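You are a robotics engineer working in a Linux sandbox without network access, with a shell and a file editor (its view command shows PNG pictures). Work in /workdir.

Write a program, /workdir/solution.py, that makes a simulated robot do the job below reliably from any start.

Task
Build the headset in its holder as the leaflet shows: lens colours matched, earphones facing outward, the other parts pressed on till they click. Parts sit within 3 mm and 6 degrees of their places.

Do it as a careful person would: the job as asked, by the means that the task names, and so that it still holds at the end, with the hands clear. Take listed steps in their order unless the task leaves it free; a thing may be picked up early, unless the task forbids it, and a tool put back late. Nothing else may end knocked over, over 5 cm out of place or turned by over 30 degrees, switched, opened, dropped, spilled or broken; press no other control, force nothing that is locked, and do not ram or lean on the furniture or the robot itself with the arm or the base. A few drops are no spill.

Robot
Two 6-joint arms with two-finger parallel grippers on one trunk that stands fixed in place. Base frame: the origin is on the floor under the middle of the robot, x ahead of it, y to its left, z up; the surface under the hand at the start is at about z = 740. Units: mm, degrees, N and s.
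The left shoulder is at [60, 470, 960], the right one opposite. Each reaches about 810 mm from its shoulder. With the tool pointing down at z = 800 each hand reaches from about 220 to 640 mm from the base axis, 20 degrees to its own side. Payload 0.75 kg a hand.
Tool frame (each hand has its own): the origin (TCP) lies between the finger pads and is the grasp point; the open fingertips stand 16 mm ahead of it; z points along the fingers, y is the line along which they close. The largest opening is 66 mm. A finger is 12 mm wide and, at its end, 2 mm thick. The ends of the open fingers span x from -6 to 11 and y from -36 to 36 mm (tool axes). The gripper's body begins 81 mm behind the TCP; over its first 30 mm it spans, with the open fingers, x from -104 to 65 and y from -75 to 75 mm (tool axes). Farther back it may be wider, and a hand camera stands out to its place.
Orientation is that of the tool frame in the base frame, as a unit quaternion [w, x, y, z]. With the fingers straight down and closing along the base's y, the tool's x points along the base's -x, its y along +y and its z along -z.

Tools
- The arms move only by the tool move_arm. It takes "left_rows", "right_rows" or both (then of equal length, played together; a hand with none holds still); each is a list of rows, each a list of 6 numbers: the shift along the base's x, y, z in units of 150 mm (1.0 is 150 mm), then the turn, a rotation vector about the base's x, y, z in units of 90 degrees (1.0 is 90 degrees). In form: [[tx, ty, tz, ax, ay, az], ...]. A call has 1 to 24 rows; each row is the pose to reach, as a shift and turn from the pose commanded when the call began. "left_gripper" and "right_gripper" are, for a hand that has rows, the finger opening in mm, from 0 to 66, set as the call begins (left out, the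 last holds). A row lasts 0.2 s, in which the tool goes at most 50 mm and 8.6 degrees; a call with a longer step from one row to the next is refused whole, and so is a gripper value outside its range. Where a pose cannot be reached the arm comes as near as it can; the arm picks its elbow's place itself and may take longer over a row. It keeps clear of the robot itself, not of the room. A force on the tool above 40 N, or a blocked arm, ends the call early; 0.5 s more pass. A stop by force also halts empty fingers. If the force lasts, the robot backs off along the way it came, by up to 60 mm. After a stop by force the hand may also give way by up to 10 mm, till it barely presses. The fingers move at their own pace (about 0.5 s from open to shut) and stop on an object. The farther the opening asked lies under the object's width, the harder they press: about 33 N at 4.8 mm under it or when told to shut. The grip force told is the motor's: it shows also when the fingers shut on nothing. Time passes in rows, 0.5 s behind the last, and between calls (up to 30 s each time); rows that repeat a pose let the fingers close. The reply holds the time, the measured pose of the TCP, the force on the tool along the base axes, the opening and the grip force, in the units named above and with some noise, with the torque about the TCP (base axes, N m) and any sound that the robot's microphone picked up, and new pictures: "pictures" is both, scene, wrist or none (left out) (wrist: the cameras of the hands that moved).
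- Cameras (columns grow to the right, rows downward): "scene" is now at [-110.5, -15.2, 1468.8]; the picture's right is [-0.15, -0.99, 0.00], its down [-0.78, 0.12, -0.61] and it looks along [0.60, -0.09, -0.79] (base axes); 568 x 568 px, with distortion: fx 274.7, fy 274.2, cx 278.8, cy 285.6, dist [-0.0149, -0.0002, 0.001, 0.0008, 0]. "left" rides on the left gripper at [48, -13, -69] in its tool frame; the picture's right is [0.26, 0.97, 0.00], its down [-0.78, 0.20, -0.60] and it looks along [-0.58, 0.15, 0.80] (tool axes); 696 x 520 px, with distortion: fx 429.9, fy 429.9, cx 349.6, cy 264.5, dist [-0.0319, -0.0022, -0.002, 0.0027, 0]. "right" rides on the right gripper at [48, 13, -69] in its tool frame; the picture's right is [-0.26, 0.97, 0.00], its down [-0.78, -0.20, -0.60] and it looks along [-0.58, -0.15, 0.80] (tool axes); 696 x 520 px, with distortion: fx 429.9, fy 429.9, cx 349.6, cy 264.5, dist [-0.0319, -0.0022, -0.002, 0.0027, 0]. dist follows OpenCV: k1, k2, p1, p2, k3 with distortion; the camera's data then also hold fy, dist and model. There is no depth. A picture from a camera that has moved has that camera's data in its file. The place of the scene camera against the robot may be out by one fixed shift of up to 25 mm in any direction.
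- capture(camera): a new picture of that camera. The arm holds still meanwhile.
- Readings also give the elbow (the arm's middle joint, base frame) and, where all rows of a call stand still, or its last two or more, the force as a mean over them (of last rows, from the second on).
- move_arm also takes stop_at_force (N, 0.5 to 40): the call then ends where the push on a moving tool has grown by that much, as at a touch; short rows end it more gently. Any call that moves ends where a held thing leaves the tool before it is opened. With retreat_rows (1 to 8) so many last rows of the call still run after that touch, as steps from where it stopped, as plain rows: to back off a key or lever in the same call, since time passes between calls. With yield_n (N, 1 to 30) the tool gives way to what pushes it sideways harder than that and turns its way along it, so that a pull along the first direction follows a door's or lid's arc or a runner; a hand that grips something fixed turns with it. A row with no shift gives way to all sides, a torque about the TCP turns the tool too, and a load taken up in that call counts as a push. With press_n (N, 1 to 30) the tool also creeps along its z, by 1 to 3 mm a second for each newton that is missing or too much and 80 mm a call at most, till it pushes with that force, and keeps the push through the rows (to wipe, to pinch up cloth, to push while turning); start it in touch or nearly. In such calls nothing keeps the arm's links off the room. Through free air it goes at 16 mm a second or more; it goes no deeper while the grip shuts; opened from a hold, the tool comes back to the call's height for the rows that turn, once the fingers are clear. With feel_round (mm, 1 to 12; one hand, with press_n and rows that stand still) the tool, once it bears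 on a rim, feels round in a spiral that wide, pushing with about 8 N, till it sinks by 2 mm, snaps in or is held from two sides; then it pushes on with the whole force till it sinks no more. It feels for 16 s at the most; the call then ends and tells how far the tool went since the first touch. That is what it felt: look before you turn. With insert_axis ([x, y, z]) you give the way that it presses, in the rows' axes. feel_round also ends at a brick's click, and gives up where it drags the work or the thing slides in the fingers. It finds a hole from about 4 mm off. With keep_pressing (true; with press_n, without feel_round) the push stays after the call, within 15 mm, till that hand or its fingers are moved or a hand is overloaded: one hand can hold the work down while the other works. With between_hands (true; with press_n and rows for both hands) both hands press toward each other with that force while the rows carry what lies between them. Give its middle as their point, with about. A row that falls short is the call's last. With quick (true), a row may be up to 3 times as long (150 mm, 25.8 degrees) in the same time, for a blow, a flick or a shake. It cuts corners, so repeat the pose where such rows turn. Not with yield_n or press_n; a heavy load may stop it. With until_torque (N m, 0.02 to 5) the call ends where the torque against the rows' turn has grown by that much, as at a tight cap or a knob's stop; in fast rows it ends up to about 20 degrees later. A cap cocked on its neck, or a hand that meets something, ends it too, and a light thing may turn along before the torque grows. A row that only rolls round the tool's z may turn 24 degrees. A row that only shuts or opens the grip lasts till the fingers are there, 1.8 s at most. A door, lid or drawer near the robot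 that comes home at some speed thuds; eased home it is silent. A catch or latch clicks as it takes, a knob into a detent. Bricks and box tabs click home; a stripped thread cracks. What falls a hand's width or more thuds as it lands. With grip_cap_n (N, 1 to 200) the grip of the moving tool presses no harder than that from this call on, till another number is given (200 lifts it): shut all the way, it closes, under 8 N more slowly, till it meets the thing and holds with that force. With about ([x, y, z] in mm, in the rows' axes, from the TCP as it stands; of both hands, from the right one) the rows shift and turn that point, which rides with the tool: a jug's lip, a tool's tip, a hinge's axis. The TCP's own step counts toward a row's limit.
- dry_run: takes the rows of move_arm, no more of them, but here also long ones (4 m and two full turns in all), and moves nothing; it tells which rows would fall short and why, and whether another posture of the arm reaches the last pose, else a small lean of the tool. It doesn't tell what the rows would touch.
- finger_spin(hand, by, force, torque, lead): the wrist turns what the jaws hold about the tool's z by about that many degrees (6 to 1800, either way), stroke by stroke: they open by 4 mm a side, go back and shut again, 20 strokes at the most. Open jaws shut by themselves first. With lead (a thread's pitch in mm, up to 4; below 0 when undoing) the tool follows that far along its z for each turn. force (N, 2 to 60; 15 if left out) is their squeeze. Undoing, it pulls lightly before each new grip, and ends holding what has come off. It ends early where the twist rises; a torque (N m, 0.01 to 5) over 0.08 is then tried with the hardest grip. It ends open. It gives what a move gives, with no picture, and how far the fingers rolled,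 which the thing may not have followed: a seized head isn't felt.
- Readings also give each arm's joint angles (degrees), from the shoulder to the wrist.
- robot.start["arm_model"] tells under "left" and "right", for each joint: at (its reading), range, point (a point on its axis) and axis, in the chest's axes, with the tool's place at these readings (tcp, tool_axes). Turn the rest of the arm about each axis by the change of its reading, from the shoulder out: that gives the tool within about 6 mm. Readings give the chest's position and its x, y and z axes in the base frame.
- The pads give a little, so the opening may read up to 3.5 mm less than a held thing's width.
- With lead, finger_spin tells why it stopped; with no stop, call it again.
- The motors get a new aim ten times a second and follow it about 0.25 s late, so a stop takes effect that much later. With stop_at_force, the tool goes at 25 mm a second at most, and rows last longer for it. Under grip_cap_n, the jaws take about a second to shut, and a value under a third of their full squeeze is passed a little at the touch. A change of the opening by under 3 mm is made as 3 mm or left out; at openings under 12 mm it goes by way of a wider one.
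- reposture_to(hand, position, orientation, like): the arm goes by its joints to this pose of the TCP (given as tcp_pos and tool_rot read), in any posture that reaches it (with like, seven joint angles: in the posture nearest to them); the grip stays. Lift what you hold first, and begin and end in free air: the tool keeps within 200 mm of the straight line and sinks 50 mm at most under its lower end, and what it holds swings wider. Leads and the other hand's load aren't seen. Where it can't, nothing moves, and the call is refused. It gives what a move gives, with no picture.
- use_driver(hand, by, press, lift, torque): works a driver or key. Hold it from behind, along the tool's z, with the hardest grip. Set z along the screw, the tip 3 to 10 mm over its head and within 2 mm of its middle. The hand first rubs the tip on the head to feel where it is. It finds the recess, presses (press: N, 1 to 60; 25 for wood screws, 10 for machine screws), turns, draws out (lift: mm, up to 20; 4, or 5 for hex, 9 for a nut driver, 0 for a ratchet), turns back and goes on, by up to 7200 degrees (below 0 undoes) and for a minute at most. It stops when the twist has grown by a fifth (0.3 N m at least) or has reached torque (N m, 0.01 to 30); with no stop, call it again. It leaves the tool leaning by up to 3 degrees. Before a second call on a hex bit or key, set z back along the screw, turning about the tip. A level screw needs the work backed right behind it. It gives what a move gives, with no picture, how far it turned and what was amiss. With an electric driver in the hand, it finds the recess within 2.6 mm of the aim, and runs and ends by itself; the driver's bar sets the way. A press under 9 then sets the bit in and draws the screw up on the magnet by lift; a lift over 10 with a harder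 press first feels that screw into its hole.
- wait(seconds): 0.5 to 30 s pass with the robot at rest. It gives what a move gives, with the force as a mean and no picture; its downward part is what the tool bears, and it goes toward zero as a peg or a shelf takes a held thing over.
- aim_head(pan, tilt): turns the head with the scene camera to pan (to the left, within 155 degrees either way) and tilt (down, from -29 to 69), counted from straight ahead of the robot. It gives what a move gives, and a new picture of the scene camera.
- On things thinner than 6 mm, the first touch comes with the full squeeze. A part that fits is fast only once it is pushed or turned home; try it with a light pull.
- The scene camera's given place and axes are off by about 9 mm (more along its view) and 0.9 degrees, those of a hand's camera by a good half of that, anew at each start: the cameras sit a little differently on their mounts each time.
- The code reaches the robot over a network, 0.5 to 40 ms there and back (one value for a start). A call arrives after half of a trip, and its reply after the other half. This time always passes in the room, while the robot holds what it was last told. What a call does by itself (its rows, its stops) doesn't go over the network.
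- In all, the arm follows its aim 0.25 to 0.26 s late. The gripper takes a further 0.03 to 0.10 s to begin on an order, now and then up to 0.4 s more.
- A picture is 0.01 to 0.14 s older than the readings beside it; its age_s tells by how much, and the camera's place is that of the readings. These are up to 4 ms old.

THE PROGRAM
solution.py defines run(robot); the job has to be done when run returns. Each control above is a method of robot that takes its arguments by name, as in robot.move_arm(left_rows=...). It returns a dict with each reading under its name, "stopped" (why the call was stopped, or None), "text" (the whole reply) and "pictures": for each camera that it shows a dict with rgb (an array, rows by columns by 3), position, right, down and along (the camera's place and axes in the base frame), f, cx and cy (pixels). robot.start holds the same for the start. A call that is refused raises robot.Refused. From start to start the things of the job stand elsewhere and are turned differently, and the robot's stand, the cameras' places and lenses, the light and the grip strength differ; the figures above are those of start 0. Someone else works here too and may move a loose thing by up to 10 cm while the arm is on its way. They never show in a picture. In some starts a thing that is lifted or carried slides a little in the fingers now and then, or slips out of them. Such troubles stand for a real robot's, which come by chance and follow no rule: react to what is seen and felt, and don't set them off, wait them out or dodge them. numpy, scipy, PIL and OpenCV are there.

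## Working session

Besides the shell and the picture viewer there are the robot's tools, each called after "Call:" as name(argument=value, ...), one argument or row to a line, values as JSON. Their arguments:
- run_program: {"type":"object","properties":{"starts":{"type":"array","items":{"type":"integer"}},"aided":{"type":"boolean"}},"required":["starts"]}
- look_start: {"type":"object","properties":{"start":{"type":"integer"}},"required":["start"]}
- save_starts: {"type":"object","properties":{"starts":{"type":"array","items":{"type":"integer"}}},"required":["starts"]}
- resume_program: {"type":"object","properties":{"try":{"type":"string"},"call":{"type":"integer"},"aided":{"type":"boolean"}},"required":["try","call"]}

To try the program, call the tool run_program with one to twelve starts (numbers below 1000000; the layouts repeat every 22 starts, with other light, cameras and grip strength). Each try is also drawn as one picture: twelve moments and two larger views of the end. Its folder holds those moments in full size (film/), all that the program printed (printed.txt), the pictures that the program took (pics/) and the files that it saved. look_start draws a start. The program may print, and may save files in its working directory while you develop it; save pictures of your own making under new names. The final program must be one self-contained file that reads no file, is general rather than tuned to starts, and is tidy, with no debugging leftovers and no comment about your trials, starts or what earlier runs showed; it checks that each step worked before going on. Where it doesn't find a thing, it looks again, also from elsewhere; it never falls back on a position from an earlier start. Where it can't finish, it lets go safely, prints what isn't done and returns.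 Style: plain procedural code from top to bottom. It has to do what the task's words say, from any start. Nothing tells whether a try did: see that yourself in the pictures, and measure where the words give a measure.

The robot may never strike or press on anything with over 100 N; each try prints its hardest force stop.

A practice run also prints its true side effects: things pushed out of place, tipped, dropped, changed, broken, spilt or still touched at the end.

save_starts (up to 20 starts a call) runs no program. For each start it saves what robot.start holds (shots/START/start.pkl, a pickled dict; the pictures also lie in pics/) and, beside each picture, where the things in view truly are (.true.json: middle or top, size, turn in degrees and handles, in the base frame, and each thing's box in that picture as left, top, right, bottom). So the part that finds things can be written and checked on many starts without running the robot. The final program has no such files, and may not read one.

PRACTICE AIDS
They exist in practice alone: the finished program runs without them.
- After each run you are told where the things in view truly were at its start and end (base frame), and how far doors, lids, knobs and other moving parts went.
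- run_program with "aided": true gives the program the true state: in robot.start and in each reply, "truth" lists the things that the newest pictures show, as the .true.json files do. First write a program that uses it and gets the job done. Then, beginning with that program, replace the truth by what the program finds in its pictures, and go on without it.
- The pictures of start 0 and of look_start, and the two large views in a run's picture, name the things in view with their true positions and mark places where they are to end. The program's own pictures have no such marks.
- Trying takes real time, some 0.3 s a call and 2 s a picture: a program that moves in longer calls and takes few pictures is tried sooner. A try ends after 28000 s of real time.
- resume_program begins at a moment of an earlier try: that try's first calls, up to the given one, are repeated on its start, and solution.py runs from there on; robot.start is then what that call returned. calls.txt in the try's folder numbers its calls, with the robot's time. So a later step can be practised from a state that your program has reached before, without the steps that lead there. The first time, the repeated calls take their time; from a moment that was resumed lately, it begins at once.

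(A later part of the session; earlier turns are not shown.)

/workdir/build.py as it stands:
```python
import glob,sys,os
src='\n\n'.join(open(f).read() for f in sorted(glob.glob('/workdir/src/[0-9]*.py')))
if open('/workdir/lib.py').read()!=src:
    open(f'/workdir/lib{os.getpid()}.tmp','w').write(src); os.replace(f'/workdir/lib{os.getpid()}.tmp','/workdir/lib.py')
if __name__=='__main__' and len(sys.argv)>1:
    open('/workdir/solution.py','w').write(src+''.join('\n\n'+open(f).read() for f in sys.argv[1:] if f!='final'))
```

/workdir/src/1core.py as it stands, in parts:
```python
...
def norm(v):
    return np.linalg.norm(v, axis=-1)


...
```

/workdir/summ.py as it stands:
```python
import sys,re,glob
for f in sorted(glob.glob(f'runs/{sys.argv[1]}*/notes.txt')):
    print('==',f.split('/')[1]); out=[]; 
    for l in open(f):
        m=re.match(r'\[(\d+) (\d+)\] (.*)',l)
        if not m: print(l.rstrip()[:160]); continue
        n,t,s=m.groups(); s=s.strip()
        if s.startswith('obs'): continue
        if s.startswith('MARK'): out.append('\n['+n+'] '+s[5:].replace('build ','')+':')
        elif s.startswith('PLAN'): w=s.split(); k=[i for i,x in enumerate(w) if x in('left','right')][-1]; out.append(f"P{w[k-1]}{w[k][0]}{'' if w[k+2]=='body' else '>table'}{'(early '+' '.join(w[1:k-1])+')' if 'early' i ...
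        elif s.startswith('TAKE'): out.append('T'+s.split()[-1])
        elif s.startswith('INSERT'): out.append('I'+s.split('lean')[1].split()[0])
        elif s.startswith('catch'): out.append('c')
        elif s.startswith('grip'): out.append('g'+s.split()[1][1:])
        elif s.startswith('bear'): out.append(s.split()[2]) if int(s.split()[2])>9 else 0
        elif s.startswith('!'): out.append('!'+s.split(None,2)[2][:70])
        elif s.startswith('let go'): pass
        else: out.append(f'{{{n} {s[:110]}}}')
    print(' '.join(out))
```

```bash
cd /workdir; OMP_NUM_THREADS=1 python3 summ.py 020 | head -120
```

```text
== 020_start44
{33 missing []} 
[33] surveyed: 
[33] nose guard: P12.67r>table T37 g.6 g.65 P6.55r>table T37 g.76 g.64 P0.76r T0 g.53 I4 g.55 c g.57 12 18 !snap 24 g.52 
[95] blue lens barrel: P3.2l T29 g.76 I29 g.63 c g.71 12 18 !snap 24 g.72 
[125] orange lens barrel: P0.22r T0 g.67 I0 g.58 c g.64 12 !snap 18 g.61 
[153] blue lens ring: P3.97l T29 g.76 I30 g.77 c g.77 12 18 24 !snap 29 g.82 
[184] orange lens ring: P1.02r T0 g.63 I1 g.64 c g.64 12 18 24 !snap 29 g.65 
[218] face cushion: P0.95r T7 g.77 I8 g.47 c g.55 g.52 {246 FIND face cushion [ 443. -115.  806.] <447,-114,808 y-90 t0 f789> <448,-114,777 y-90 t0 f748>} {250 found [ 443. -115.  809.] <447,-114,808 y-90 t0 f789> <448,-114,777 y-90 t0 f748> tilt 0} {250 POKE face cushion} 10 !snap 10 
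[265] left strap arm: P1.13r T15 g.69 I15 g.57 {283 BESIDE [-0.1 -1.4 34.8 -0.2 -0.5  0. ] <447,-28,887 y90 t1 f822> <448,-115,777 y-90 t0 f748>} c g.45 12 18 !snap 24 g.49 
[301] right strap arm: P0.58r T0 g.71 I0 g.72 c g.67 12 !snap 18 g.71 
[329] left earphone: P1.22r T22 g.71 I22 g.69 c g.6 g.57 
[355] right earphone: P0.82r T15 g.5 I18 g.56 c g.58 g.48 
[384] head band: P3.02r T7 g.59 I91 g.6 c g.6 12 !snap 18 g.61 
[411] strap dial: P1.02r T7 g.59 I8 g.63 {433 BESIDE [ 0.6 -1.  28.5 -0.8  0.3 -0.1] <447,-117,1013 y131 t1 f1006> <447,-115,777 y-90 t0 f748>} c g.55 12 18 !snap 24 g.57 {451 END {'clicks': 10, 'pops': 0}}
== 020_start51
{41 missing []} 
[41] surveyed: 
[41] nose guard: P9.6l>table T7 {43 TROUBLE the nose guard isn't where it was} {47 FIND nose guard [384.  11. 747.] <294,-14,747 y28 t90 f740> <497,35,777 y-90 t0 f748>} {51 found [295. -14. 747.] <294,-14,747 y28 t90 f740> <497,35,777 y-90 t0 f748> tilt 89} 
[51] nose guard: P7.28r>table T44 g.53 g.56 P1.92l T7 g.63 I7 g.6 c g.59 12 !snap 18 g.59 
[102] blue lens barrel: P1.14l T14 g.76 I14 g.55 c g.63 12 18 !snap 24 g.62 
[133] orange lens barrel: P2.2l T22 g.45 I22 g.41 c !stopped in row 7 (left hand): the force on the tool passed its limit a {150 TROUBLE the left arm stopped: stopped in row 7 (left hand): the force on the tool passed its limit at 40 N (th} {152 GET RID orange lens barrel} g.43 {161 FIND orange lens barrel [377. 245. 753.] <377,245,753 y-82 t0 f740> <497,35,777 y-90 t0 f748>} {165 found [376. 245. 753.] <377,245,753 y-82 t0 f740> <497,35,777 y-90 t0 f748> tilt 0} 
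[165] orange lens barrel: P2.3l T22 g.73 I20 g.68 c g.64 12 g.67 g.68 {202 BESIDE [ 5.4 -4.1 41.5  0.8  0.7 -0.1] <505,-1,842 y160 t2 f829> <497,35,777 y-90 t0 f748>} c g.63 12 g.69 g.69 {223 BESIDE [ 5.8 -4.2 44.1 -1.8 -0.3  0.2] <505,-1,845 y160 t1 f832> <497,35,777 y-90 t0 f748>} c g.63 12 g.68 g.69 {244 BESIDE [ 4.8 -5.7 39.3 -1.8  0.4 -0.1] <504,-2,841 y160 t2 f827> <497,35,777 y-90 t0 f748>} c g.59 12 g.67 g.68 {258 TROUBLE the orange lens barrel doesn't go in} {260 GET RID orange lens barrel} g.73 {270 FIND orange lens barrel [374. 240. 753.] <375,239,753 y-87 t0 f740> <497,35,777 y-90 t0 f748>} {274 found [374. 240. 753.] <375,239,753 y-87 t0 f740> <497,35,777 y-90 t0 f748> tilt 0} 
[274] orange lens barrel: P2.33l T22 g.77 I19 g.65 c g.61 12 g.6 g.67 {310 BESIDE [ 5.7 -4.6 38.7  0.4  0.4 -0.2] <506,-1,839 y-58 t1 f826> <497,35,777 y-90 t0 f748>} c g.63 12 g.67 g.7 {331 BESIDE [ 5.6 -7.6 48.8 -2.  -0.4  0.1] <505,-4,850 y-58 t0 f837> <497,35,777 y-90 t0 f748>} c g.62 12 g.65 g.71 {352 BESIDE [ 4.2 -7.6 45.1 -1.5  0.1 -0. ] <504,-4,846 y-59 t1 f833> <497,35,777 y-90 t0 f748>} c g.59 12 g.63 g.71 {366 TROUBLE the orange lens barrel doesn't go in} {368 GET RID orange lens barrel} g.78 {377 FIND orange lens barrel [379. 246. 753.] <379,245,753 y-89 t0 f740> <497,35,777 y-90 t0 f748>} {381 found [379. 246. 753.] <379,245,753 y-89 t0 f740> <497,35,777 y-90 t0 f748> tilt 0} 
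[381] orange lens barrel: P2.33l T22 g.8 I21 g.71 c g.62 12 g.61 g.7 {416 BESIDE [ 4.6 -3.5 39.7  0.   1.   0.2] <504,0,840 y31 t2 f827> <497,35,777 y-90 t0 f748>} c g.65 12 g.68 g.71 {437 BESIDE [ 5.7 -5.5 43.9 -0.5  0.2  0.3] <505,-2,845 y31 t1 f832> <497,35,777 y-90 t0 f748>} c g.63 12 g.67 g.71 {458 BESIDE [ 3.8 -6.3 42.3 -0.3  1.  -0.1] <504,-3,843 y31 t1 f829> <497,35,777 y-90 t0 f748>} c g.6 12 g.72 g.72 {472 TROUBLE the orange lens barrel doesn't go in} {474 GET RID orange lens barrel} g.8 {483 FIND orange lens barrel [381. 237. 753.] <381,236,753 y-90 t0 f740> <497,35,777 y-90 t0 f748>} {487 found [380. 237. 753.] <381,236,753 y-90 t0 f740> <497,35,777 y-90 t0 f748> tilt 0} 
[487] orange lens barrel: P2.32l T22 g.77 I21 g.71 c g.63 12 g.61 g.71 {524 BESIDE [ 5.9 -3.4 41.6  0.7  0.7  0.3] <505,0,842 y120 t1 f829> <497,35,777 y-90 t0 f748>} c g.63 12 g.64 g.71 {545 BESIDE [ 4.5 -5.4 42.   0.2  0.6  0.4] <504,-2,843 y119 t1 f829> <497,35,777 y-90 t0 f748>} c g.63 12 g.65 g.71 {566 BESIDE [ 4.4 -5.6 40.8  0.3  1.1 -0.1] <504,-3,841 y119 t1 f828> <497,35,777 y-90 t0 f748>} c g.61 12 g.67 g.71 {580 TROUBLE the orange lens barrel doesn't go in} {582 GET RID orange lens barrel} g.77 {592 FIND orange lens barrel [378. 231. 753.] <378,230,753 y-92 t0 f740> <497,35,777 y-90 t0 f748>} {596 found [378. 231. 753.] <378,230,753 y-92 t0 f740> <497,35,777 y-90 t0 f748> tilt 0} 
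[596] orange lens barrel: P2.33l T22 g.77 I21 g.68 c g.58 12 g.62 g.66 {632 BESIDE [ 4.8 -4.4 38.6  0.2  0.8  0.1] <505,-1,839 y-48 t2 f826> <497,35,777 y-90 t0 f748>} c g.6 12 g.67 g.71 {653 BESIDE [ 6.3 -7.7 47.8 -2.5 -0.  -0. ] <506,-4,849 y-48 t1 f836> <497,35,777 y-90 t0 f748>} c g.67 12 g.65 g.7 {674 BESIDE [ 4.5 -7.8 48.9 -1.9 -0.1 -0.2] <504,-4,850 y-48 t1 f836> <497,35,777 y-90 t0 f748>} c g.56 12 g.65 g.68 {688 TROUBLE the orange lens barrel doesn't go in} {690 GET RID orange lens barrel} g.78 {700 END {'clicks': 2, 'pops': 0}}
== 020_start52
{41 missing []} 
[41] surveyed: 
[41] nose guard: P8.07r>table T42 {43 TROUBLE the nose guard isn't where it was} {47 FIND nose guard [ 389. -137.  749.] <387,-143,749 y97 t78 f740> <497,35,777 y-90 t0 f748>} {53 found [ 391. -139.  749.] <387,-143,749 y97 t78 f740> <497,35,777 y-90 t0 f748> tilt 76} 
[53] nose guard: P10.1r>table T20 g.64 {64 TROUBLE the right arm has no free way} {67 GET RID nose guard} {67 TROUBLE the right arm has no free way} {70 GET RID nose guard} g.69 {77 FIND nose guard [ 500. -240.  747.] <495,-245,747 y0 t90 f740> <497,35,777 y-90 t0 f748>} {81 found [ 500. -240.  747.] <495,-245,747 y0 t90 f740>  tilt 90} 
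[81] nose guard: P7.13r>table T37 g.72 g.6 P1.99l T15 g.69 I17 g.52 c g.5 12 18 !snap 24 g.58 
[131] blue lens barrel: P1.16l T14 g.77 I14 g.61 c g.68 12 18 !snap 24 g.64 
[160] orange lens barrel: P2.33l T22 g.47 I22 g.44 c g.44 12 18 24 29 !snap 34 g.43 
[192] blue lens ring: P2.27l T14 g.75 I14 g.78 c g.79 12 !snap 18 g.78 
[220] orange lens ring: P3.13l T22 g.77 I22 g.71 c g.78 12 18 24 !snap 29 g.78 
[252] face cushion: P3.35l T14 g.76 I15 g.53 c g.47 g.55 {280 POKE face cushion} 10 10 !snap 15 
[296] left strap arm: P3.82l T45 g.63 I45 g.71 {318 BESIDE [ 1.5 -0.7 38.  -0.4 -1.3  0.3] <497,123,887 y90 t1 f823> <498,36,777 y-90 t0 f748>} c g.76 12 g.74 g.79 {337 BESIDE [-1.1 -0.2 34.1  0.  -0.1 -0.1] <496,123,885 y90 t2 f821> <498,36,777 y-90 t0 f748>} c g.75 12 18 !snap 24 g.71 
[355] right strap arm: P1.56r T22 g.66 I22 g.64 c g.68 12 18 !snap 24 g.64 
[390] left earphone: P2.82r>table T0 g.62 g.7 P0.82l T14 g.7 I14 g.7 c g.67 g.62 
[437] right earphone: P1.65r T29 {440 TROUBLE the right earphone isn't where it was} {444 FIND right earphone [ 415. -304.  758.] <372,-257,758 y130 t0 f740> <496,36,777 y-90 t0 f748>} {450 found [ 377. -252.  758.] <372,-257,758 y130 t0 f740> <496,36,777 y-90 t0 f748> tilt 0} 
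[450] right earphone: P1.75r T29 g.74 I30 g.65 c g.66 g.53 
[477] head band: P4.62r T30 g.59 I90 g.54 c g.53 12 18 !snap 24 g.55 
[507] strap dial: P2.97l T29 g.77 I28 g.81 {529 BESIDE [ 0.7  1.8 30.2  1.1  1.5 -0.2] <497,36,1015 y-44 t1 f1007> <496,34,777 y-90 t0 f748>} c g.83 12 18 24 !snap 29 g.83 {549 END {'clicks': 10, 'pops': 0}}
== 020_start54
{45 missing []} 
[45] surveyed: 
[45] nose guard: P7.06l>table T44 g.59 g.62 P0.75r T0 g.48 I3 g.5 c g.47 12 18 !snap 24 g.55 
[97] blue lens barrel: P4.63l T37 g.58 I37 g.52 c g.44 12 18 24 !snap 29 g.47 
[127] orange lens barrel: P4.05l>table T30 g.49 g.49 P0.47r T0 g.61 I0 g.57 c g.55 12 18 !snap 24 g.52 
[174] blue lens ring: P2.14r T7 g.63 I7 g.63 c g.65 12 !snap 18 g.66 
[201] orange lens ring: P1.78r T7 g.56 I8 g.67 c g.67 12 18 24 29 !snap 34 g.69 
[234] face cushion: P4.03l>table T15 g.67 g.7 P1.84r T14 g.74 I15 g.55 c g.45 g.42 g.5 {290 BESIDE [-1.8  4.2 13.8  2.2  2.3 -0.1] <496,-110,820 y-91 t4 f797> <498,-114,777 y-90 t0 f748>} c g.47 g.47 {304 POKE face cushion} 10 !snap 10 
[320] left strap arm: P2.0r T29 g.73 I29 g.72 {338 BESIDE [-1.   0.1 42.5 -0.1  0.2  0.4] <497,-27,894 y-89 t1 f830> <497,-114,777 y-90 t0 f748>} c g.7 12 18 24 29 !snap 34 g.66 
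[358] right strap arm: P0.61r T0 g.61 I0 g.63 c g.62 12 !snap 18 g.64 
[388] left earphone: P2.49r T30 g.76 I29 g.64 c g.63 g.62 
[415] right earphone: P3.22l>table T22 g.66 g.64 P0.51r T7 g.69 I7 g.61 c g.62 g.66 
[461] head band: P3.82r T16 g.62 I91 g.56 c g.57 12 !snap 18 g.56 
[493] strap dial: P1.9r T14 g.67 I15 g.7 {510 BESIDE [-0.6  0.2 29.9  0.5 -0.3  0.2] <497,-115,1015 y33 t1 f1008> <497,-115,777 y-90 t0 f748>} c g.58 12 18 24 29 !snap 34 g.63 {529 END {'clicks': 10, 'pops': 0}}
== 020_start55
{39 missing []} 
[39] surveyed: 
[39] nose guard: P11.89r>table T7 {41 TROUBLE the nose guard isn't where it was} {45 FIND nose guard [ 595. -277.  747.] <584,-360,747 y132 t90 f740> <547,-115,777 y-90 t0 f748>} {49 found [ 583. -359.  747.] <584,-360,747 y132 t90 f740> <547,-115,777 y-90 t0 f748> tilt 89} 
[49] nose guard: P10.03r>table T22 g.65 g.73 P6.43l>table T37 g.73 g.62 P1.68r T7 g.57 I6 g.44 c g.62 12 18 24 !snap 29 g.5 
[112] blue lens barrel: P4.19l>table T7 g.55 g.7 P1.76r T22 g.77 I21 g.67 c g.64 12 18 !snap 24 g.63 
[159] orange lens barrel: P0.9r T7 g.58 I7 g.6 c g.64 12 18 !snap 24 g.66 
[190] blue lens ring: P2.95r T22 g.69 I22 g.72 c g.69 12 18 !snap 24 g.76 
[220] orange lens ring: P1.96r T7 g.66 I8 g.64 c g.71 12 !snap 18 g.69 
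[246] face cushion: P6.29l>table T22 g.61 g.63 P2.8r T22 g.58 I22 g.43 c g.5 g.48 {288 POKE face cushion} !snap 10 
[304] left strap arm: P2.72r T37 g.71 I37 g.66 {324 BESIDE [-0.1 -1.1 40.8 -0.3  0.  -0.2] <546,-29,893 y-90 t0 f829> <546,-116,777 y-90 t0 f748>} c g.54 12 18 24 !snap 29 g.5 
[342] right strap arm: P0.72r T7 g.6 I7 g.5 c g.54 12 18 24 !snap 29 g.56 
[374] left earphone: P3.76r T44 g.64 I44 g.57 c g.6 g.5 
[402] right earphone: P0.89r T15 g.63 I14 g.54 c g.44 g.59 
[429] head band: P4.25r T23 g.6 I90 g.55 c g.54 12 !snap 18 g.55 
[461] strap dial: P3.32r T30 g.77 I29 g.75 {481 BESIDE [-0.7 -3.6 29.8 -0.4  0.3 -0.5] <546,-119,1016 y-175 t1 f1008> <546,-115,777 y-90 t0 f748>} c g.78 12 !snap 18 g.78 {498 END {'clicks': 10, 'pops': 0}}
== 020_start56
{33 missing []} 
[33] surveyed: 
[33] nose guard: P11.31l>table T0 g.75 g.78 P8.41l>table T45 g.66 g.59 P3.7l T22 g.66 I24 g.52 c g.55 12 18 24 29 !snap 34 g.71 
[105] blue lens barrel: P2.03l T22 g.76 I22 g.66 c g.61 12 18 !snap 24 g.62 
[134] orange lens barrel: P3.4l T29 g.78 I29 g.62 c g.69 12 18 24 !snap 29 g.69 
[163] blue lens ring: P2.97l T22 g.82 I22 g.77 c g.84 12 18 !snap 24 g.83 
[191] orange lens ring: P4.06l T37 g.82 I37 g.8 c g.8 12 18 !snap 24 g.84 
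[221] face cushion: P5.12l>table T0 g.72 g.74 P3.13l T22 g.6 I22 g.44 c g.5 g.51 {261 POKE face cushion} 10 10 !snap 15 
[278] left strap arm: P11.34r>table T60 g.79 g.77 P4.19l T1 g.72 I89 g.63 {314 BESIDE [ 1.5  0.2 41.8  0.3 -0.3 -0.6] <547,123,894 y-90 t0 f830> <547,36,777 y-90 t0 f748>} c g.55 12 18 !snap 24 g.65 
[331] right strap arm: P2.35r T37 g.62 I37 g.62 c g.64 12 18 !snap 24 g.7 
[361] left earphone: P4.78r>table T30 g.7 g.71 P1.97l T22 g.72 I23 g.64 c g.6 g.52 
[408] right earphone: P3.06r T37 g.69 I35 g.67 c g.62 g.56 
[440] head band: P7.0r>table T30 g.57 g.64 P3.02l T6 g.58 I90 g.53 c g.53 12 18 !snap 24 g.52 
[495] strap dial: P6.24l T45 {498 TROUBLE the strap dial isn't where it was} {502 FIND strap dial [679. 139. 747.] <658,64,747 y111 t0 f740> <547,36,777 y-90 t0 f748>} {506 found [663.  63. 747.] <658,64,747 y111 t0 f740> <547,36,777 y-90 t0 f748> tilt 0} 
[506] strap dial: Pinfl {506 STROKE strap dial (inf,) ()} {506 TROUBLE no hand can get at the strap dial} {510 FIND strap dial [663.  63. 747.] <658,64,747 y111 t0 f740> <547,36,777 y-90 t0 f748>} {514 found [663.  63. 747.] <658,64,747 y111 t0 f740> <547,36,777 y-90 t0 f748> tilt 0} 
[514] strap dial: Pinfl {514 STROKE strap dial (inf,) ()} {514 TROUBLE no hand can get at the strap dial} {518 FIND strap dial [663.  63. 747.] <658,64,747 y111 t0 f740> <547,36,777 y-90 t0 f748>} {522 found [663.  63. 747.] <658,64,747 y111 t0 f740> <547,36,777 y-90 t0 f748> tilt 0} 
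[522] strap dial: Pinfl {522 STROKE strap dial (inf,) ()} {522 TROUBLE no hand can get at the strap dial} {526 FIND strap dial [663.  63. 747.] <658,64,747 y111 t0 f740> <547,36,777 y-90 t0 f748>} {530 found [663.  63. 747.] <658,64,747 y111 t0 f740> <547,36,777 y-90 t0 f748> tilt 0} 
[530] strap dial: Pinfl {530 STROKE strap dial (inf,) ()} {530 TROUBLE no hand can get at the strap dial} {534 FIND strap dial [663.  63. 747.] <658,64,747 y111 t0 f740> <547,36,777 y-90 t0 f748>} {538 found [663.  63. 747.] <658,64,747 y111 t0 f740> <547,36,777 y-90 t0 f748> tilt 0} 
[538] strap dial: Pinfl {538 STROKE strap dial (inf,) ()} {538 TROUBLE no hand can get at the strap dial} {544 END {'clicks': 9, 'pops': 0}}
== 020_start57
{47 FIND orange lens barrel unknown <435,210,753 y14 t0 f740>} {66 found [432. 207. 753.] <435,210,753 y14 t0 f740> <497,-65,777 y-90 t0 f748> tilt 0} {66 FIND right earphone unknown <321,-53,758 y103 t0 f740> <575,-210,758 y-119 t0 f740>} {75 found [317. -55. 758.] <321,-53,758 y103 t0 f740> <497,-65,777 y-90 t0 f748> tilt 0} {75 missing []} 
[75] surveyed: 
[75] nose guard: P9.55r>table T0 g.78 g.73 P6.46r>table T45 g.75 g.64 P1.27r T7 g.51 I6 g.46 c g.49 12 !snap 18 g.62 
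[140] blue lens barrel: P3.06l T29 g.44 I29 g.44 c g.44 12 18 24 !snap 29 g.44 
[173] orange lens barrel: P5.2l T44 g.53 I44 g.45 c g.31 12 !snap 18 g.32 
[201] blue lens ring: P2.58r T22 g.8 I22 g.76 c g.78 12 18 24 29 !snap 34 g.8 
[232] orange lens ring: P1.89r T7 g.71 I8 g.65 c g.67 12 18 !snap 24 g.67 
[263] face cushion: P3.48l T30 g.51 I30 g.31 c g.47 g.46 {290 POKE face cushion} 10 10 !snap 15 
[309] left strap arm: P3.11r T37 g.57 I37 g.65 {329 BESIDE [-3.2  0.7 42.6  0.4 -0.6  0.2] <494,21,895 y90 t0 f831> <498,-66,777 y-90 t0 f748>} c g.66 12 18 24 !snap 29 g.64 
[348] right strap arm: P0.65r T7 g.64 I7 g.59 c g.6 12 !snap 18 g.61 
[379] left earphone: P4.71r>table T15 g.67 g.65 P2.09l T29 g.7 I29 g.68 c g.65 g.52 
[430] right earphone: P0.6r T7 g.72 I7 g.67 c g.67 g.62 
[459] head band: P3.06r T10 g.59 I90 g.57 c g.58 !snap 12 g.57 
[487] strap dial: P2.38r T22 g.72 I22 g.7 {505 BESIDE [-1.3 -2.1 32.  -0.  -0.3  0.5] <495,-67,1017 y96 t0 f1010> <496,-64,777 y-90 t0 f748>} c g.68 12 18 24 !snap 29 g.7 {524 END {'clicks': 10, 'pops': 0}}
== 020_start60
{41 missing []} 
[41] surveyed: 
[41] nose guard: P10.32r>table T0 g.76 g.67 P7.02l>table T52 {62 TROUBLE the nose guard isn't where it was} {66 FIND nose guard [321. -28. 747.] <385,-12,747 y-177 t90 f740> <497,35,777 y-90 t0 f748>} {72 found [385.  -9. 747.] <385,-12,747 y-177 t90 f740> <497,35,777 y-90 t0 f748> tilt 89} 
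[72] nose guard: P6.86l>table T37 g.72 g.63 P2.0l T15 g.65 I18 g.54 c g.54 12 18 !snap 24 g.62 
[118] blue lens barrel: P1.79l T22 g.76 I22 g.65 c g.68 12 18 24 !snap 29 g.71 
[149] orange lens barrel: P2.31l T22 g.58 I22 g.43 c g.39 12 18 24 !snap 29 g.4 
[178] blue lens ring: P2.3l T14 g.68 I14 g.76 c g.79 12 18 !snap 24 g.79 
[206] orange lens ring: P3.1l T29 g.69 I29 g.71 c g.73 12 18 24 29 !snap 34 g.72 
```

```bash
cd /workdir; OMP_NUM_THREADS=1 python3 t_aim.py 020_start51 020_start64 020_start44; OMP_NUM_THREADS=1 python3 summ.py 020_start64 | tail -22
```

```text
020_start51 left before 150 15 mean [-0.9 -0.3 -1.5 -0.   0.   0.1] sd [1.7 1.2 2.7 0.3 0.4 0.3]
   stop stopped in row 7 (left hand): the force on the tool passed i sag nudge [ 4.2 -4.5 18.1 -1.4 -1.3 -0. ] planned aim [ 0.  -1.9  5.4 -0.3 -0.2  0. ]
020_start51 left end 30 mean [ 3.6 -4.9 17.2  0.  -1.8  0. ] sd [1.8 1.6 1.7 0.2 0.2 0.4]
020_start51 right end 68 mean [-0.3 -0.5 -2.4 -0.2 -0.  -0.1] sd [1.6 1.2 1.2 0.2 0.2 0.2]
020_start64 right before 533 43 mean [-0.6  0.  -1.   0.1  0.  -0. ] sd [1.8 1.5 2.9 0.3 0.3 0.3]
   stop stopped in row 3 (right hand): the force on the tool passed  sag nudge [ 2.6  2.6 15.3  1.  -1.3  0.1] planned aim [-18.  -15.1 -80.8  -5.3   7.2   0.3]
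   stop stopped in row 19 (right hand): the held thing left the tool sag nudge [ 0.1  0.9 13.1  0.7 -1.5 -0. ] planned aim [ -15.5   -4.3 -238.6   -5.4   23.6    0.6]
020_start64 right before 577 4 mean [ 1.8  0.9 13.2  1.7 -0.  -0.5] sd [1.3 1.2 1.9 0.4 0.1 0.3]
   stop stopped in row 5 (right hand): the force on the tool passed  sag nudge [ 2.1  3.9 18.3  1.4 -1.3 -0. ] planned aim [ -4.1 -11.5 -61.3  -2.3   5.7  -0.3]
020_start64 left end 69 mean [-1.2 -0.2  0.  -0.1 -0.  -0.1] sd [1.4 1.5 2.  0.2 0.2 0.3]
020_start64 right end 45 mean [ 2.4  2.9 17.   1.2  0.2  1. ] sd [1.2 1.7 2.  0.2 0.2 0.4]
020_start44 left end 21 mean [-0.6 -0.1 -0.9 -0.   0.1  0.1] sd [1.6 1.3 1.5 0.2 0.2 0.3]
020_start44 right end 42 mean [ 0.3 -0.6 -1.3 -0.  -0.  -0. ] sd [1.6 1.6 2.  0.2 0.3 0.4]
== 020_start64
{39 missing []} 
[39] surveyed: {39 STROKE head band (np.float64(7.392658421044249), 'right strap arm', 'right', np.int64(297)) (array([-98.67, -3} T22 g.66 g.61 {59 PUT BACK right strap arm} I23 g.64 c g.63 g.66 {75 FIND head band [ 629. -303.  760.] <634,-296,761 y-72 t83 f732> <547,-15,777 y-90 t0 f748>} {79 found [ 629. -302.  761.] <634,-296,761 y-72 t83 f732>  tilt 82} 
[79] nose guard: P10.28l>table T44 g.76 g.6 P4.93r T37 {104 TROUBLE the nose guard isn't where it was} {108 FIND nose guard [381. -59. 752.] <329,-61,752 y7 t0 f740> <547,-15,777 y-90 t0 f748>} {112 found [325. -65. 752.] <329,-61,752 y7 t0 f740> <547,-15,777 y-90 t0 f748> tilt 0} 
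[112] nose guard: P5.5r T29 g.66 I37 g.42 c g.47 12 18 24 29 34 38 42 g.42 {144 POKE nose guard} 10 15 20 !snap 25 
[154] blue lens barrel: P3.11l T29 g.74 I29 g.64 c g.68 12 18 !snap 24 g.69 
[183] orange lens barrel: P5.44l T45 g.53 I44 g.48 c g.37 12 !snap 18 g.31 
[211] blue lens ring: P3.77l T29 g.74 I29 g.74 c g.73 12 18 24 29 34 !snap 38 g.73 
[243] orange lens ring: P3.37r T29 g.7 I29 g.71 c g.76 12 18 24 !snap 29 g.75 
[272] face cushion: P5.37l>table T0 g.65 g.67 P3.39r T29 g.44 I35 g.36 c g.37 g.35 {319 POKE face cushion} 10 10 !snap 15 
[338] left strap arm: P11.31r>table T67 g.77 g.83 P4.28l T2 g.61 I90 g.59 {377 BESIDE [ 2.9  0.2 42.7 -0.2 -0.9 -0.2] <548,71,895 y-90 t0 f831> <546,-16,777 y-90 t0 f748>} c g.59 12 18 !snap 24 g.64 
[395] right strap arm: P1.6r T30 g.68 I29 g.65 c g.53 12 !snap 18 g.6 
[428] left earphone: P2.67l T37 g.64 I36 g.6 c g.59 g.59 
[459] right earphone: P4.23l>table T7 g.67 g.71 P2.19r T30 g.75 I30 g.66 c g.65 g.65 
[505] head band: P6.58r T22 g.57 I60 g.51 c g.51 12 18 24 29 34 38 !stopped in row 3 (right hand): the force on the tool passed its limit  {533 TROUBLE the right arm stopped: stopped in row 3 (right hand): the force on the tool passed its limit at 41 N (} {536 GET RID head band} !thud, thud, thud stopped in row 19 (right hand): the held thing left t {537 TROUBLE the right arm stopped: stopped in row 19 (right hand): the held thing left the tool; the commanded pos} {541 FIND head band [ 623. -286. 1133.] <520,-367,761 y36 t83 f732> <652,-200,792 y164 t97 f738>} {545 found [ 516. -372.  761.] <520,-367,761 y36 t83 f732> <652,-200,792 y164 t97 f738> tilt 82} {545 FIND head band [ 516. -372.  761.] <520,-367,761 y36 t83 f732> <652,-200,792 y164 t97 f738>} {549 found [ 515. -372.  761.] <520,-367,761 y36 t83 f732> <652,-200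,792 y164 t97 f738> tilt 82} 
[549] head band: P3.04r T10 g.53 I92 g.55 c g.56 12 18 24 !stopped in row 5 (right hand): the force on the tool passed its limit  {577 TROUBLE the right arm stopped: stopped in row 5 (right hand): the force on the tool passed its limit at 40 N (} {580 GET RID head band} g.54 {589 FIND head band [383. -53. 760.] <386,-50,761 y28 t83 f732> <664,-175,792 y172 t97 f738>} {593 found [383. -53. 761.] <386,-50,761 y28 t83 f732> <664,-175,792 y172 t97 f738> tilt 82} 
[593] head band: P3.04r T10 g.6 I91 g.59 c g.62 12 18 24 29 g.59 {627 FIND head band [544. -19. 943.] <514,-13,790 y88 t41 f743> <664,-175,792 y172 t97 f738>} {703 TROUBLE the head band isn't to be seen} {707 FIND head band unknown <543,-13,769 y87 t83 f740>} {776 TROUBLE the head band isn't to be seen} {780 FIND head band unknown <543,-13,769 y87 t83 f740>} {849 TROUBLE the head band isn't to be seen} {854 END {'clicks': 8, 'pops': 0}}
```

```bash
cd /workdir; grep -n -A12 "INSERT orange lens barrel" runs/020_start51/notes.txt | head -30 | cut -c1-330; cat an10.py; cat dv.py; OMP_NUM_THREADS=1 python3 an10.py 020_start51 left 144 152
```

```text
102:[144 250] INSERT orange lens barrel left lean 22 [47. 53. 54. -1. 49.  3.]
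103-[146 255] obs left camera {'body': 0.81, 'holder': 0.8, 'right strap ar': 0.65, 'orange lens ba': 0.41, 'blue lens barr': 0.37}
104-[146 255] obs left camera {'body': 0.81, 'holder': 0.8, 'right strap ar': 0.65, 'orange lens ba': 0.4, 'blue lens barr': 0.36}
105-[146 255]  grip 0.41 40.5 [ 0.1  1.4 32.6 -0.3  0.1 -0.3] <499,4,834 y-156 t0 f820> <496,35,777 y-90 t0 f748>
106-[146 255]  catch [-0.7  0.7]
107-[148 257] obs left camera {'body': 0.71, 'holder': 0.72, 'right strap ar': 0.69, 'orange lens ba': 0.41, 'blue lens barr': 0.37}
108-[150 261]   ! move_arm  stopped in row 7 (left hand): the force on the tool passed its limit at 40 N (the readings are from after the stop); the commanded pose is now the measured one
109-[150 261] TROUBLE the left arm stopped: stopped in row 7 (left hand): the force on the tool passed its limit at 40 N (the readings are from after the stop); the commanded pose is now the measured one
110-[152 263] GET RID orange lens barrel
111-[154 267] obs left camera {'orange lens ba': 0.43, 'face cushion': 0.56, 'left earphone': 0.74}
112-[154 267] obs left camera {'orange lens ba': 0.44, 'face cushion': 0.56, 'left earphone': 0.74}
113-[154 267]  grip 0.43 40.5 [386. 236. 807.] <387,234,807 y-83 t1 f793> <497,35,777 y-90 t0 f748>
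114-[159 275]  let go [381. 245. 760.] <377,245,753 y-82 t0 f740> <497,35,777 y-90 t0 f748>
--
127:[178 301] INSERT orange lens barrel left lean 20 [ 43.  54.  54.  12.  54. 143.]
128-[181 310] obs left camera {'body': 0.75, 'orange lens ba': 0.68, 'blue lens barr': 0.7, 'orange lens ri': 0.78, 'nose guard': 0.54, 'holder': 0.82, 'strap dial': 0.72, 'left earphone': 0.82}
129-[181 310]  grip 0.68 40.5 [ 2.9 -3.5 51.5  1.9  0.2  0.4] <502,-1,852 y160 t2 f838> <497,35,777 y-90 t0 f748>
130-[181 310]  catch [-0.7  0.7]
131-[183 312] obs left camera {'body': 0.76, 'orange lens ba': 0.7, 'blue lens barr': 0.56, 'nose guard': 0.56, 'holder': 0.84, 'orange lens ri': 0.83, 'strap dial': 0.67}
132-[186 316]   bear l 6 [ 4. -4.  1.] [ 4.2  1.3 16.  -1.5 -3.1  0.1] <503,5,817 y160 t3 f803> <497,35,777 y-90 t0 f748>
133-[187 318]   bear l 6 [ 8. -6. -3.] [-2.8  6.3  9.3 -0.8 -2.2 -0.6] <496,10,811 y159 t2 f797> <497,35,777 y-90 t0 f748>
134-[188 321]   bear l 6 [-8.  8.  1.] [-0.8  6.2 16.6  2.8  1.5 -0. ] <499,9,818 y160 t4 f803> <497,35,777 y-90 t0 f748>
135-[189 321] obs left camera {'body': 0.78, 'orange lens ba': 0.64, 'blue lens barr': 0.64, 'orange lens ri': 0.76, 'nose guard': 0.53, 'holder': 0.84}
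136-[189 321]  grip 0.64 40.5 [-0.6  5.9 16.9  2.5  1.2  0. ] <499,9,818 y160 t4 f803> <497,35,777 y-90 t0 f748>
137-[190 323]   bear l 7 [ 6. -6. -0.] [ 1.6  1.9 18.5  2.1  0.9 -0.1] <501,5,819 y160 t3 f805> <497,35,777 y-90 t0 f748>
138-[191 325]   bear l 12 [ 6. -5. -2.] [-1.7  5.2 19.7  3.2  1.5 -0.1] <498,8,821 y160 t4 f806> <497,35,777 y-90 t0 f748>
139-[192 327]   bear l 6 [-5.  6. -1.] [ 2.6  6.3 31.8  5.5  2.4  0. ] <502,9,833 y160 t7 f816> <497,35,777 y-90 t0 f748>
--
212:[287 491] INSERT orange lens barrel left lean 19 [ 42.  57.  48.  14.  60. 143.]
213-[289 495] obs left camera {'body': 0.79, 'orange lens ba': 0.65, 'blue lens barr': 0.7, 'orange lens ri': 0.79, 'nose guard': 0.51, 'holder': 0.82, 'strap dial': 0.77, 'left earphone': 0.83}
import sys,pickle
from lib import *
np.set_printoptions(precision=1,suppress=True,linewidth=220)
run,hand,a,b=sys.argv[1],sys.argv[2],int(sys.argv[3]),int(sys.argv[4])
L=pickle.load(open(f'runs/{run}/log.pkl','rb'))
for e in L:
    if e[0]=='call' and a<=e[1]<=b and f'{hand}_tcp_pos' in e[4]:
        r=e[4]; rows=e[3].get(hand+'_rows')
        aim=e[5].get(hand)
        if rows is not None and aim is not None:
            aim=nudged(aim,np.array(rows[-1])*[150,150,150,90,90,90])
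        cq=angles_for(hand,pose(-SHOULDER[hand])@aim) if aim is not None else None
        q=told_angles(r,hand)
        print(e[1],e[2],len(rows or []),np.array(r[hand+'_tcp_pos']),q,'cmd-q',cq-q if cq is not None else '','F',np.array(r[hand+'_ft_force']),r[hand+'_gripper_width'],(r['text'][:150] if 'short' in r['text'] else ''))
import build
from lib import *
import lib,pickle,json,time
from dev import draw,tile
np.set_printoptions(precision=2,suppress=True,linewidth=190)
def shot(s):
    d=pickle.load(open(f'shots/{s}/start.pkl','rb')); T={}
    for c in ['scene','left','right']:
        for t in json.load(open(f'shots/{s}/pics/000_{c}.true.json'))['things']: T[(t['name'],tuple(t['centre']))]=t
    return d,list(T.values())
def overlay(view,cam,names=None,sc=1,crop=None):
    members,scene,up=scene_of(cam)
    e=outline(view,scene,up,[i for i,n in enumerate(members) if n and (names is None or n in names)],5)
    tr=None
    if len(e['pixels']):
        s,a=edge_matches(view,e,3); tr=pull(s,a,np.zeros(len(s)),1)[1]
    im=draw(view,e,sc,tr,crop)
    return im[::-1,::-1].copy() if cam=='scene camera' else im
def featim(view,rot=True):
    f=view['features']; im=f@np.array([[0,160,0],[255,255,255],[255,0,0],[0,128,255]],np.float32)+(1-view['free'])[...,None]*[60,0,60]
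    im=np.clip(im,0,255).astype(np.uint8)
    return im[::-1,::-1].copy() if rot else im
import glob,cv2
def load_run(run):
    """log entries, and for each capture call number its view"""
    L=pickle.load(open(f'runs/{run}/log.pkl','rb'))
    files={c:sorted(glob.glob(f'runs/{run}/pics/*_{c}.png'),key=lambda f:int(f.split('/')[-1].split('_')[0])) for c in('left','right','scene')}
    pics={}
    for e in L:
        if e[0]=='call':
            for c,p in (e[4].get('pictures') or {}).items():
                if files[c]: pics[e[1],c]=(files[c].pop(0),p)
    def view(n,c):
        c=c.split()[0]
        while (n,c) not in pics: n-=1
        f,p=pics[n,c]; return prepare({**p,'rgb':cv2.imread(f)[...,::-1]})
    return L,view
def restore(st):
    B,A=copy.deepcopy(st); B['cov']=B['cov'].astype(float); BELIEF.clear(); BELIEF.update(B); ARM.clear(); ARM.update(A)
def truths(L,n=10**9):
    T={}
    for e in L:
        if e[0]=='call' and e[1]<=n:
            for t in e[4].get('truth') or []: T[t['name'],tuple(np.round(np.array(t['centre'])/8))]=t
    return list(T.values())
def centre(name):
    p=MODELS[name]['points']; return apply(where(name),(p.min(0)+p.max(0))/2)
def world(s):
    """belief set from the truth of a saved start"""
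    d,TR=shot(s); begin_belief(d)
    for h in HANDS: ARM[h]['q']=PARKED.copy()
    b=[t for t in TR if t['name']=='headset body'][0]
    believe('body',None,pose([*b['centre'][:2],740]),[0]*6); believe('holder','body',np.eye(4),[0]*6)
    for n,x in (('left strap arm',-80),('right strap arm',-20)): believe(n,'holder',pose([x,-178,4]),[0]*6)
    l=[t for t in TR if t['name']=='leaflet']
    believe('leaflet',None,pose([*l[0]['centre'][:2],740])@turn('z',l[0]['yaw']+90)@pose([-86,0,0]) if l else pose([b['centre'][0]+200,b['centre'][1],740]),[0]*6)
    for t in TR:
        n=t['name']
        if n=='earphone': n='right earphone' if 'left earphone' in known() else 'left earphone'
        if n in PARTS:
            T=turn('z',t['yaw'])@rests(n)[0]; believe(n,None,pose(np.r_[(t['centre']-middle(n,T))[:2],740])@T,[0]*6)
    BARE['planes']=ConvexHull([where(n)[:2,3] for n in known() if n!='leaflet']).equations
    return [n for n in PARTS if n not in known()]
def lean_of(T): return int(np.degrees(np.arccos(np.clip(-T[2,2],-1,1))))
145 move_arm 16 [498.1   2.7 849.5] [47.1 50.6 53.2 -1.  52.8  2.8] cmd-q [ 0.  -0.2 -1.5 -0.   0.4 -0. ] F [-3.4  3.3  1.6] 40.5 
147 move_arm 3 [496.9   2.6 825.2] [47.4 49.2 62.3 -2.1 40.3  4.5] cmd-q [ 0.3 -2.4 -0.2 -0.  -0.3  0. ] F [ 8.2 -8.3 -3. ] 40.5 
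149 move_arm 2 [497.5   0.9 826.7] [47.4 49.1 62.2 -1.8 39.9  4.2] cmd-q [-0.1 -1.8 -1.   0.2 -0.2 -0.6] F [-1.9  1.7 -2.1] 40.5 
150 move_arm 7 [498.4   2.8 822. ] [47.2 49.5 62.3 -1.9 39.7  3.8] cmd-q [ 0.1 -0.4 -0.1  0.   0.   0.2] F [ 3.  -2.9  1.1] 40.5 
151 move_arm 1 [498.4   2.8 822. ] [47.2 49.5 62.3 -1.9 39.7  3.8] cmd-q [ 0.  -0.1  0.2 -0.  -0.2  0. ] F [ 2.3 -2.   1.8] 40.5 
152 move_arm 3 [502.   -2.1 857.6] [47.2 47.1 60.3 -1.7 42.6  3.5] cmd-q [-0.  -1.6  0.2  0.1 -0.1 -0.3] F [ 1.7 -1.9 -4.6] 40.5 
```

```bash
cd /workdir; cat > t_press.py <<'E'
import sys,re,glob,numpy as np,collections
R=collections.defaultdict(list)
for pat in sys.argv[1:]:
  for f in sorted(glob.glob(f'runs/{pat}*/notes.txt')):
    name=None; seq=[]; snap=False
    for l in open(f):
        if 'INSERT' in l or 'POKE' in l:
            name=' '.join(re.sub(r'(left|right|blue|orange) ','',l.split(None,3)[3]).split()[:2])+(' P' if 'POKE' in l else ''); seq=[]
        elif 'snap' in l: snap=True
        elif 'bear' in l and name:
            m=re.search(r'bear (\w) (\d+) \[(.*?)\] \[(.*?)\]',l)
            if not m: continue
            F=np.array(m[3].split(),float); o=np.array(m[4].split(),float)
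            if snap: R[name].append((int(m[2]),seq[-1] if seq else (0,0,0),o[2],np.linalg.norm(F))); snap=False
            seq.append((int(m[2]),o[2],np.linalg.norm(F)))
for n,r in R.items():
    print(n,len(r),'cmd',sorted(x[0] for x in r)[-8:],'\n   z before',np.percentile([x[1][1] for x in r],[0,10,50,90,100]).round(1),'z after',np.percentile([x[2] for x in r],[0,10,50,90,100]).round(1),'F before',np.percentile([x[1][2] for x in r],[50,90,100]).round(),'F after',np.percentile([x[3] for x in r],[50,90,100]).round())
E
python3 t_press.py 018 019 020
```

```text
nose guard 21 cmd [24, 24, 24, 24, 29, 29, 30, 34] 
   z before [-2.9  0.8  2.6  3.2  4.6] z after [-4.  -0.1  1.3  2.4  3.5] F before [14. 19. 22.] F after [17. 22. 25.]
lens barrel 45 cmd [30, 30, 34, 34, 34, 34, 34, 34] 
   z before [1.1 1.6 2.8 3.7 4.1] z after [-0.9 -0.4  0.3  1.   1.5] F before [16. 20. 28.] F after [19. 23. 30.]
lens ring 44 cmd [34, 34, 34, 34, 34, 35, 35, 38] 
   z before [0.2 0.6 1.4 1.7 2.3] z after [-1.9 -0.8 -0.   0.4  0.9] F before [17. 24. 28.] F after [20. 26. 32.]
face cushion P 22 cmd [10, 10, 15, 15, 15, 15, 15, 15] 
   z before [8.00e-01 1.40e+00 1.80e+00 2.60e+00 8.08e+02] z after [8.00e-01 1.40e+00 1.80e+00 2.60e+00 8.08e+02] F before [12. 15. 17.] F after [14. 17. 19.]
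strap arm 42 cmd [29, 29, 30, 34, 34, 34, 34, 35] 
   z before [-0.8  0.2  1.2  2.1  4.4] z after [-2.3 -1.2  0.   1.   3.4] F before [17. 23. 27.] F after [21. 27. 31.]
head band 20 cmd [24, 24, 24, 24, 24, 24, 24, 29] 
   z before [-0.4  0.2  0.8  1.3  1.7] z after [-1.8 -1.  -0.6  0.   0.5] F before [17. 20. 25.] F after [22. 26. 27.]
strap dial 19 cmd [29, 30, 30, 30, 30, 34, 34, 34] 
   z before [0.1 0.3 1.  1.5 2. ] z after [-1.2 -0.7 -0.4  0.4  0.9] F before [18. 23. 24.] F after [21. 26. 27.]
nose guard P 2 cmd [25, 25] 
   z before [1.1 1.1 1.2 1.2 1.2] z after [1.1 1.1 1.2 1.2 1.2] F before [22. 23. 24.] F after [22. 24. 24.]
```

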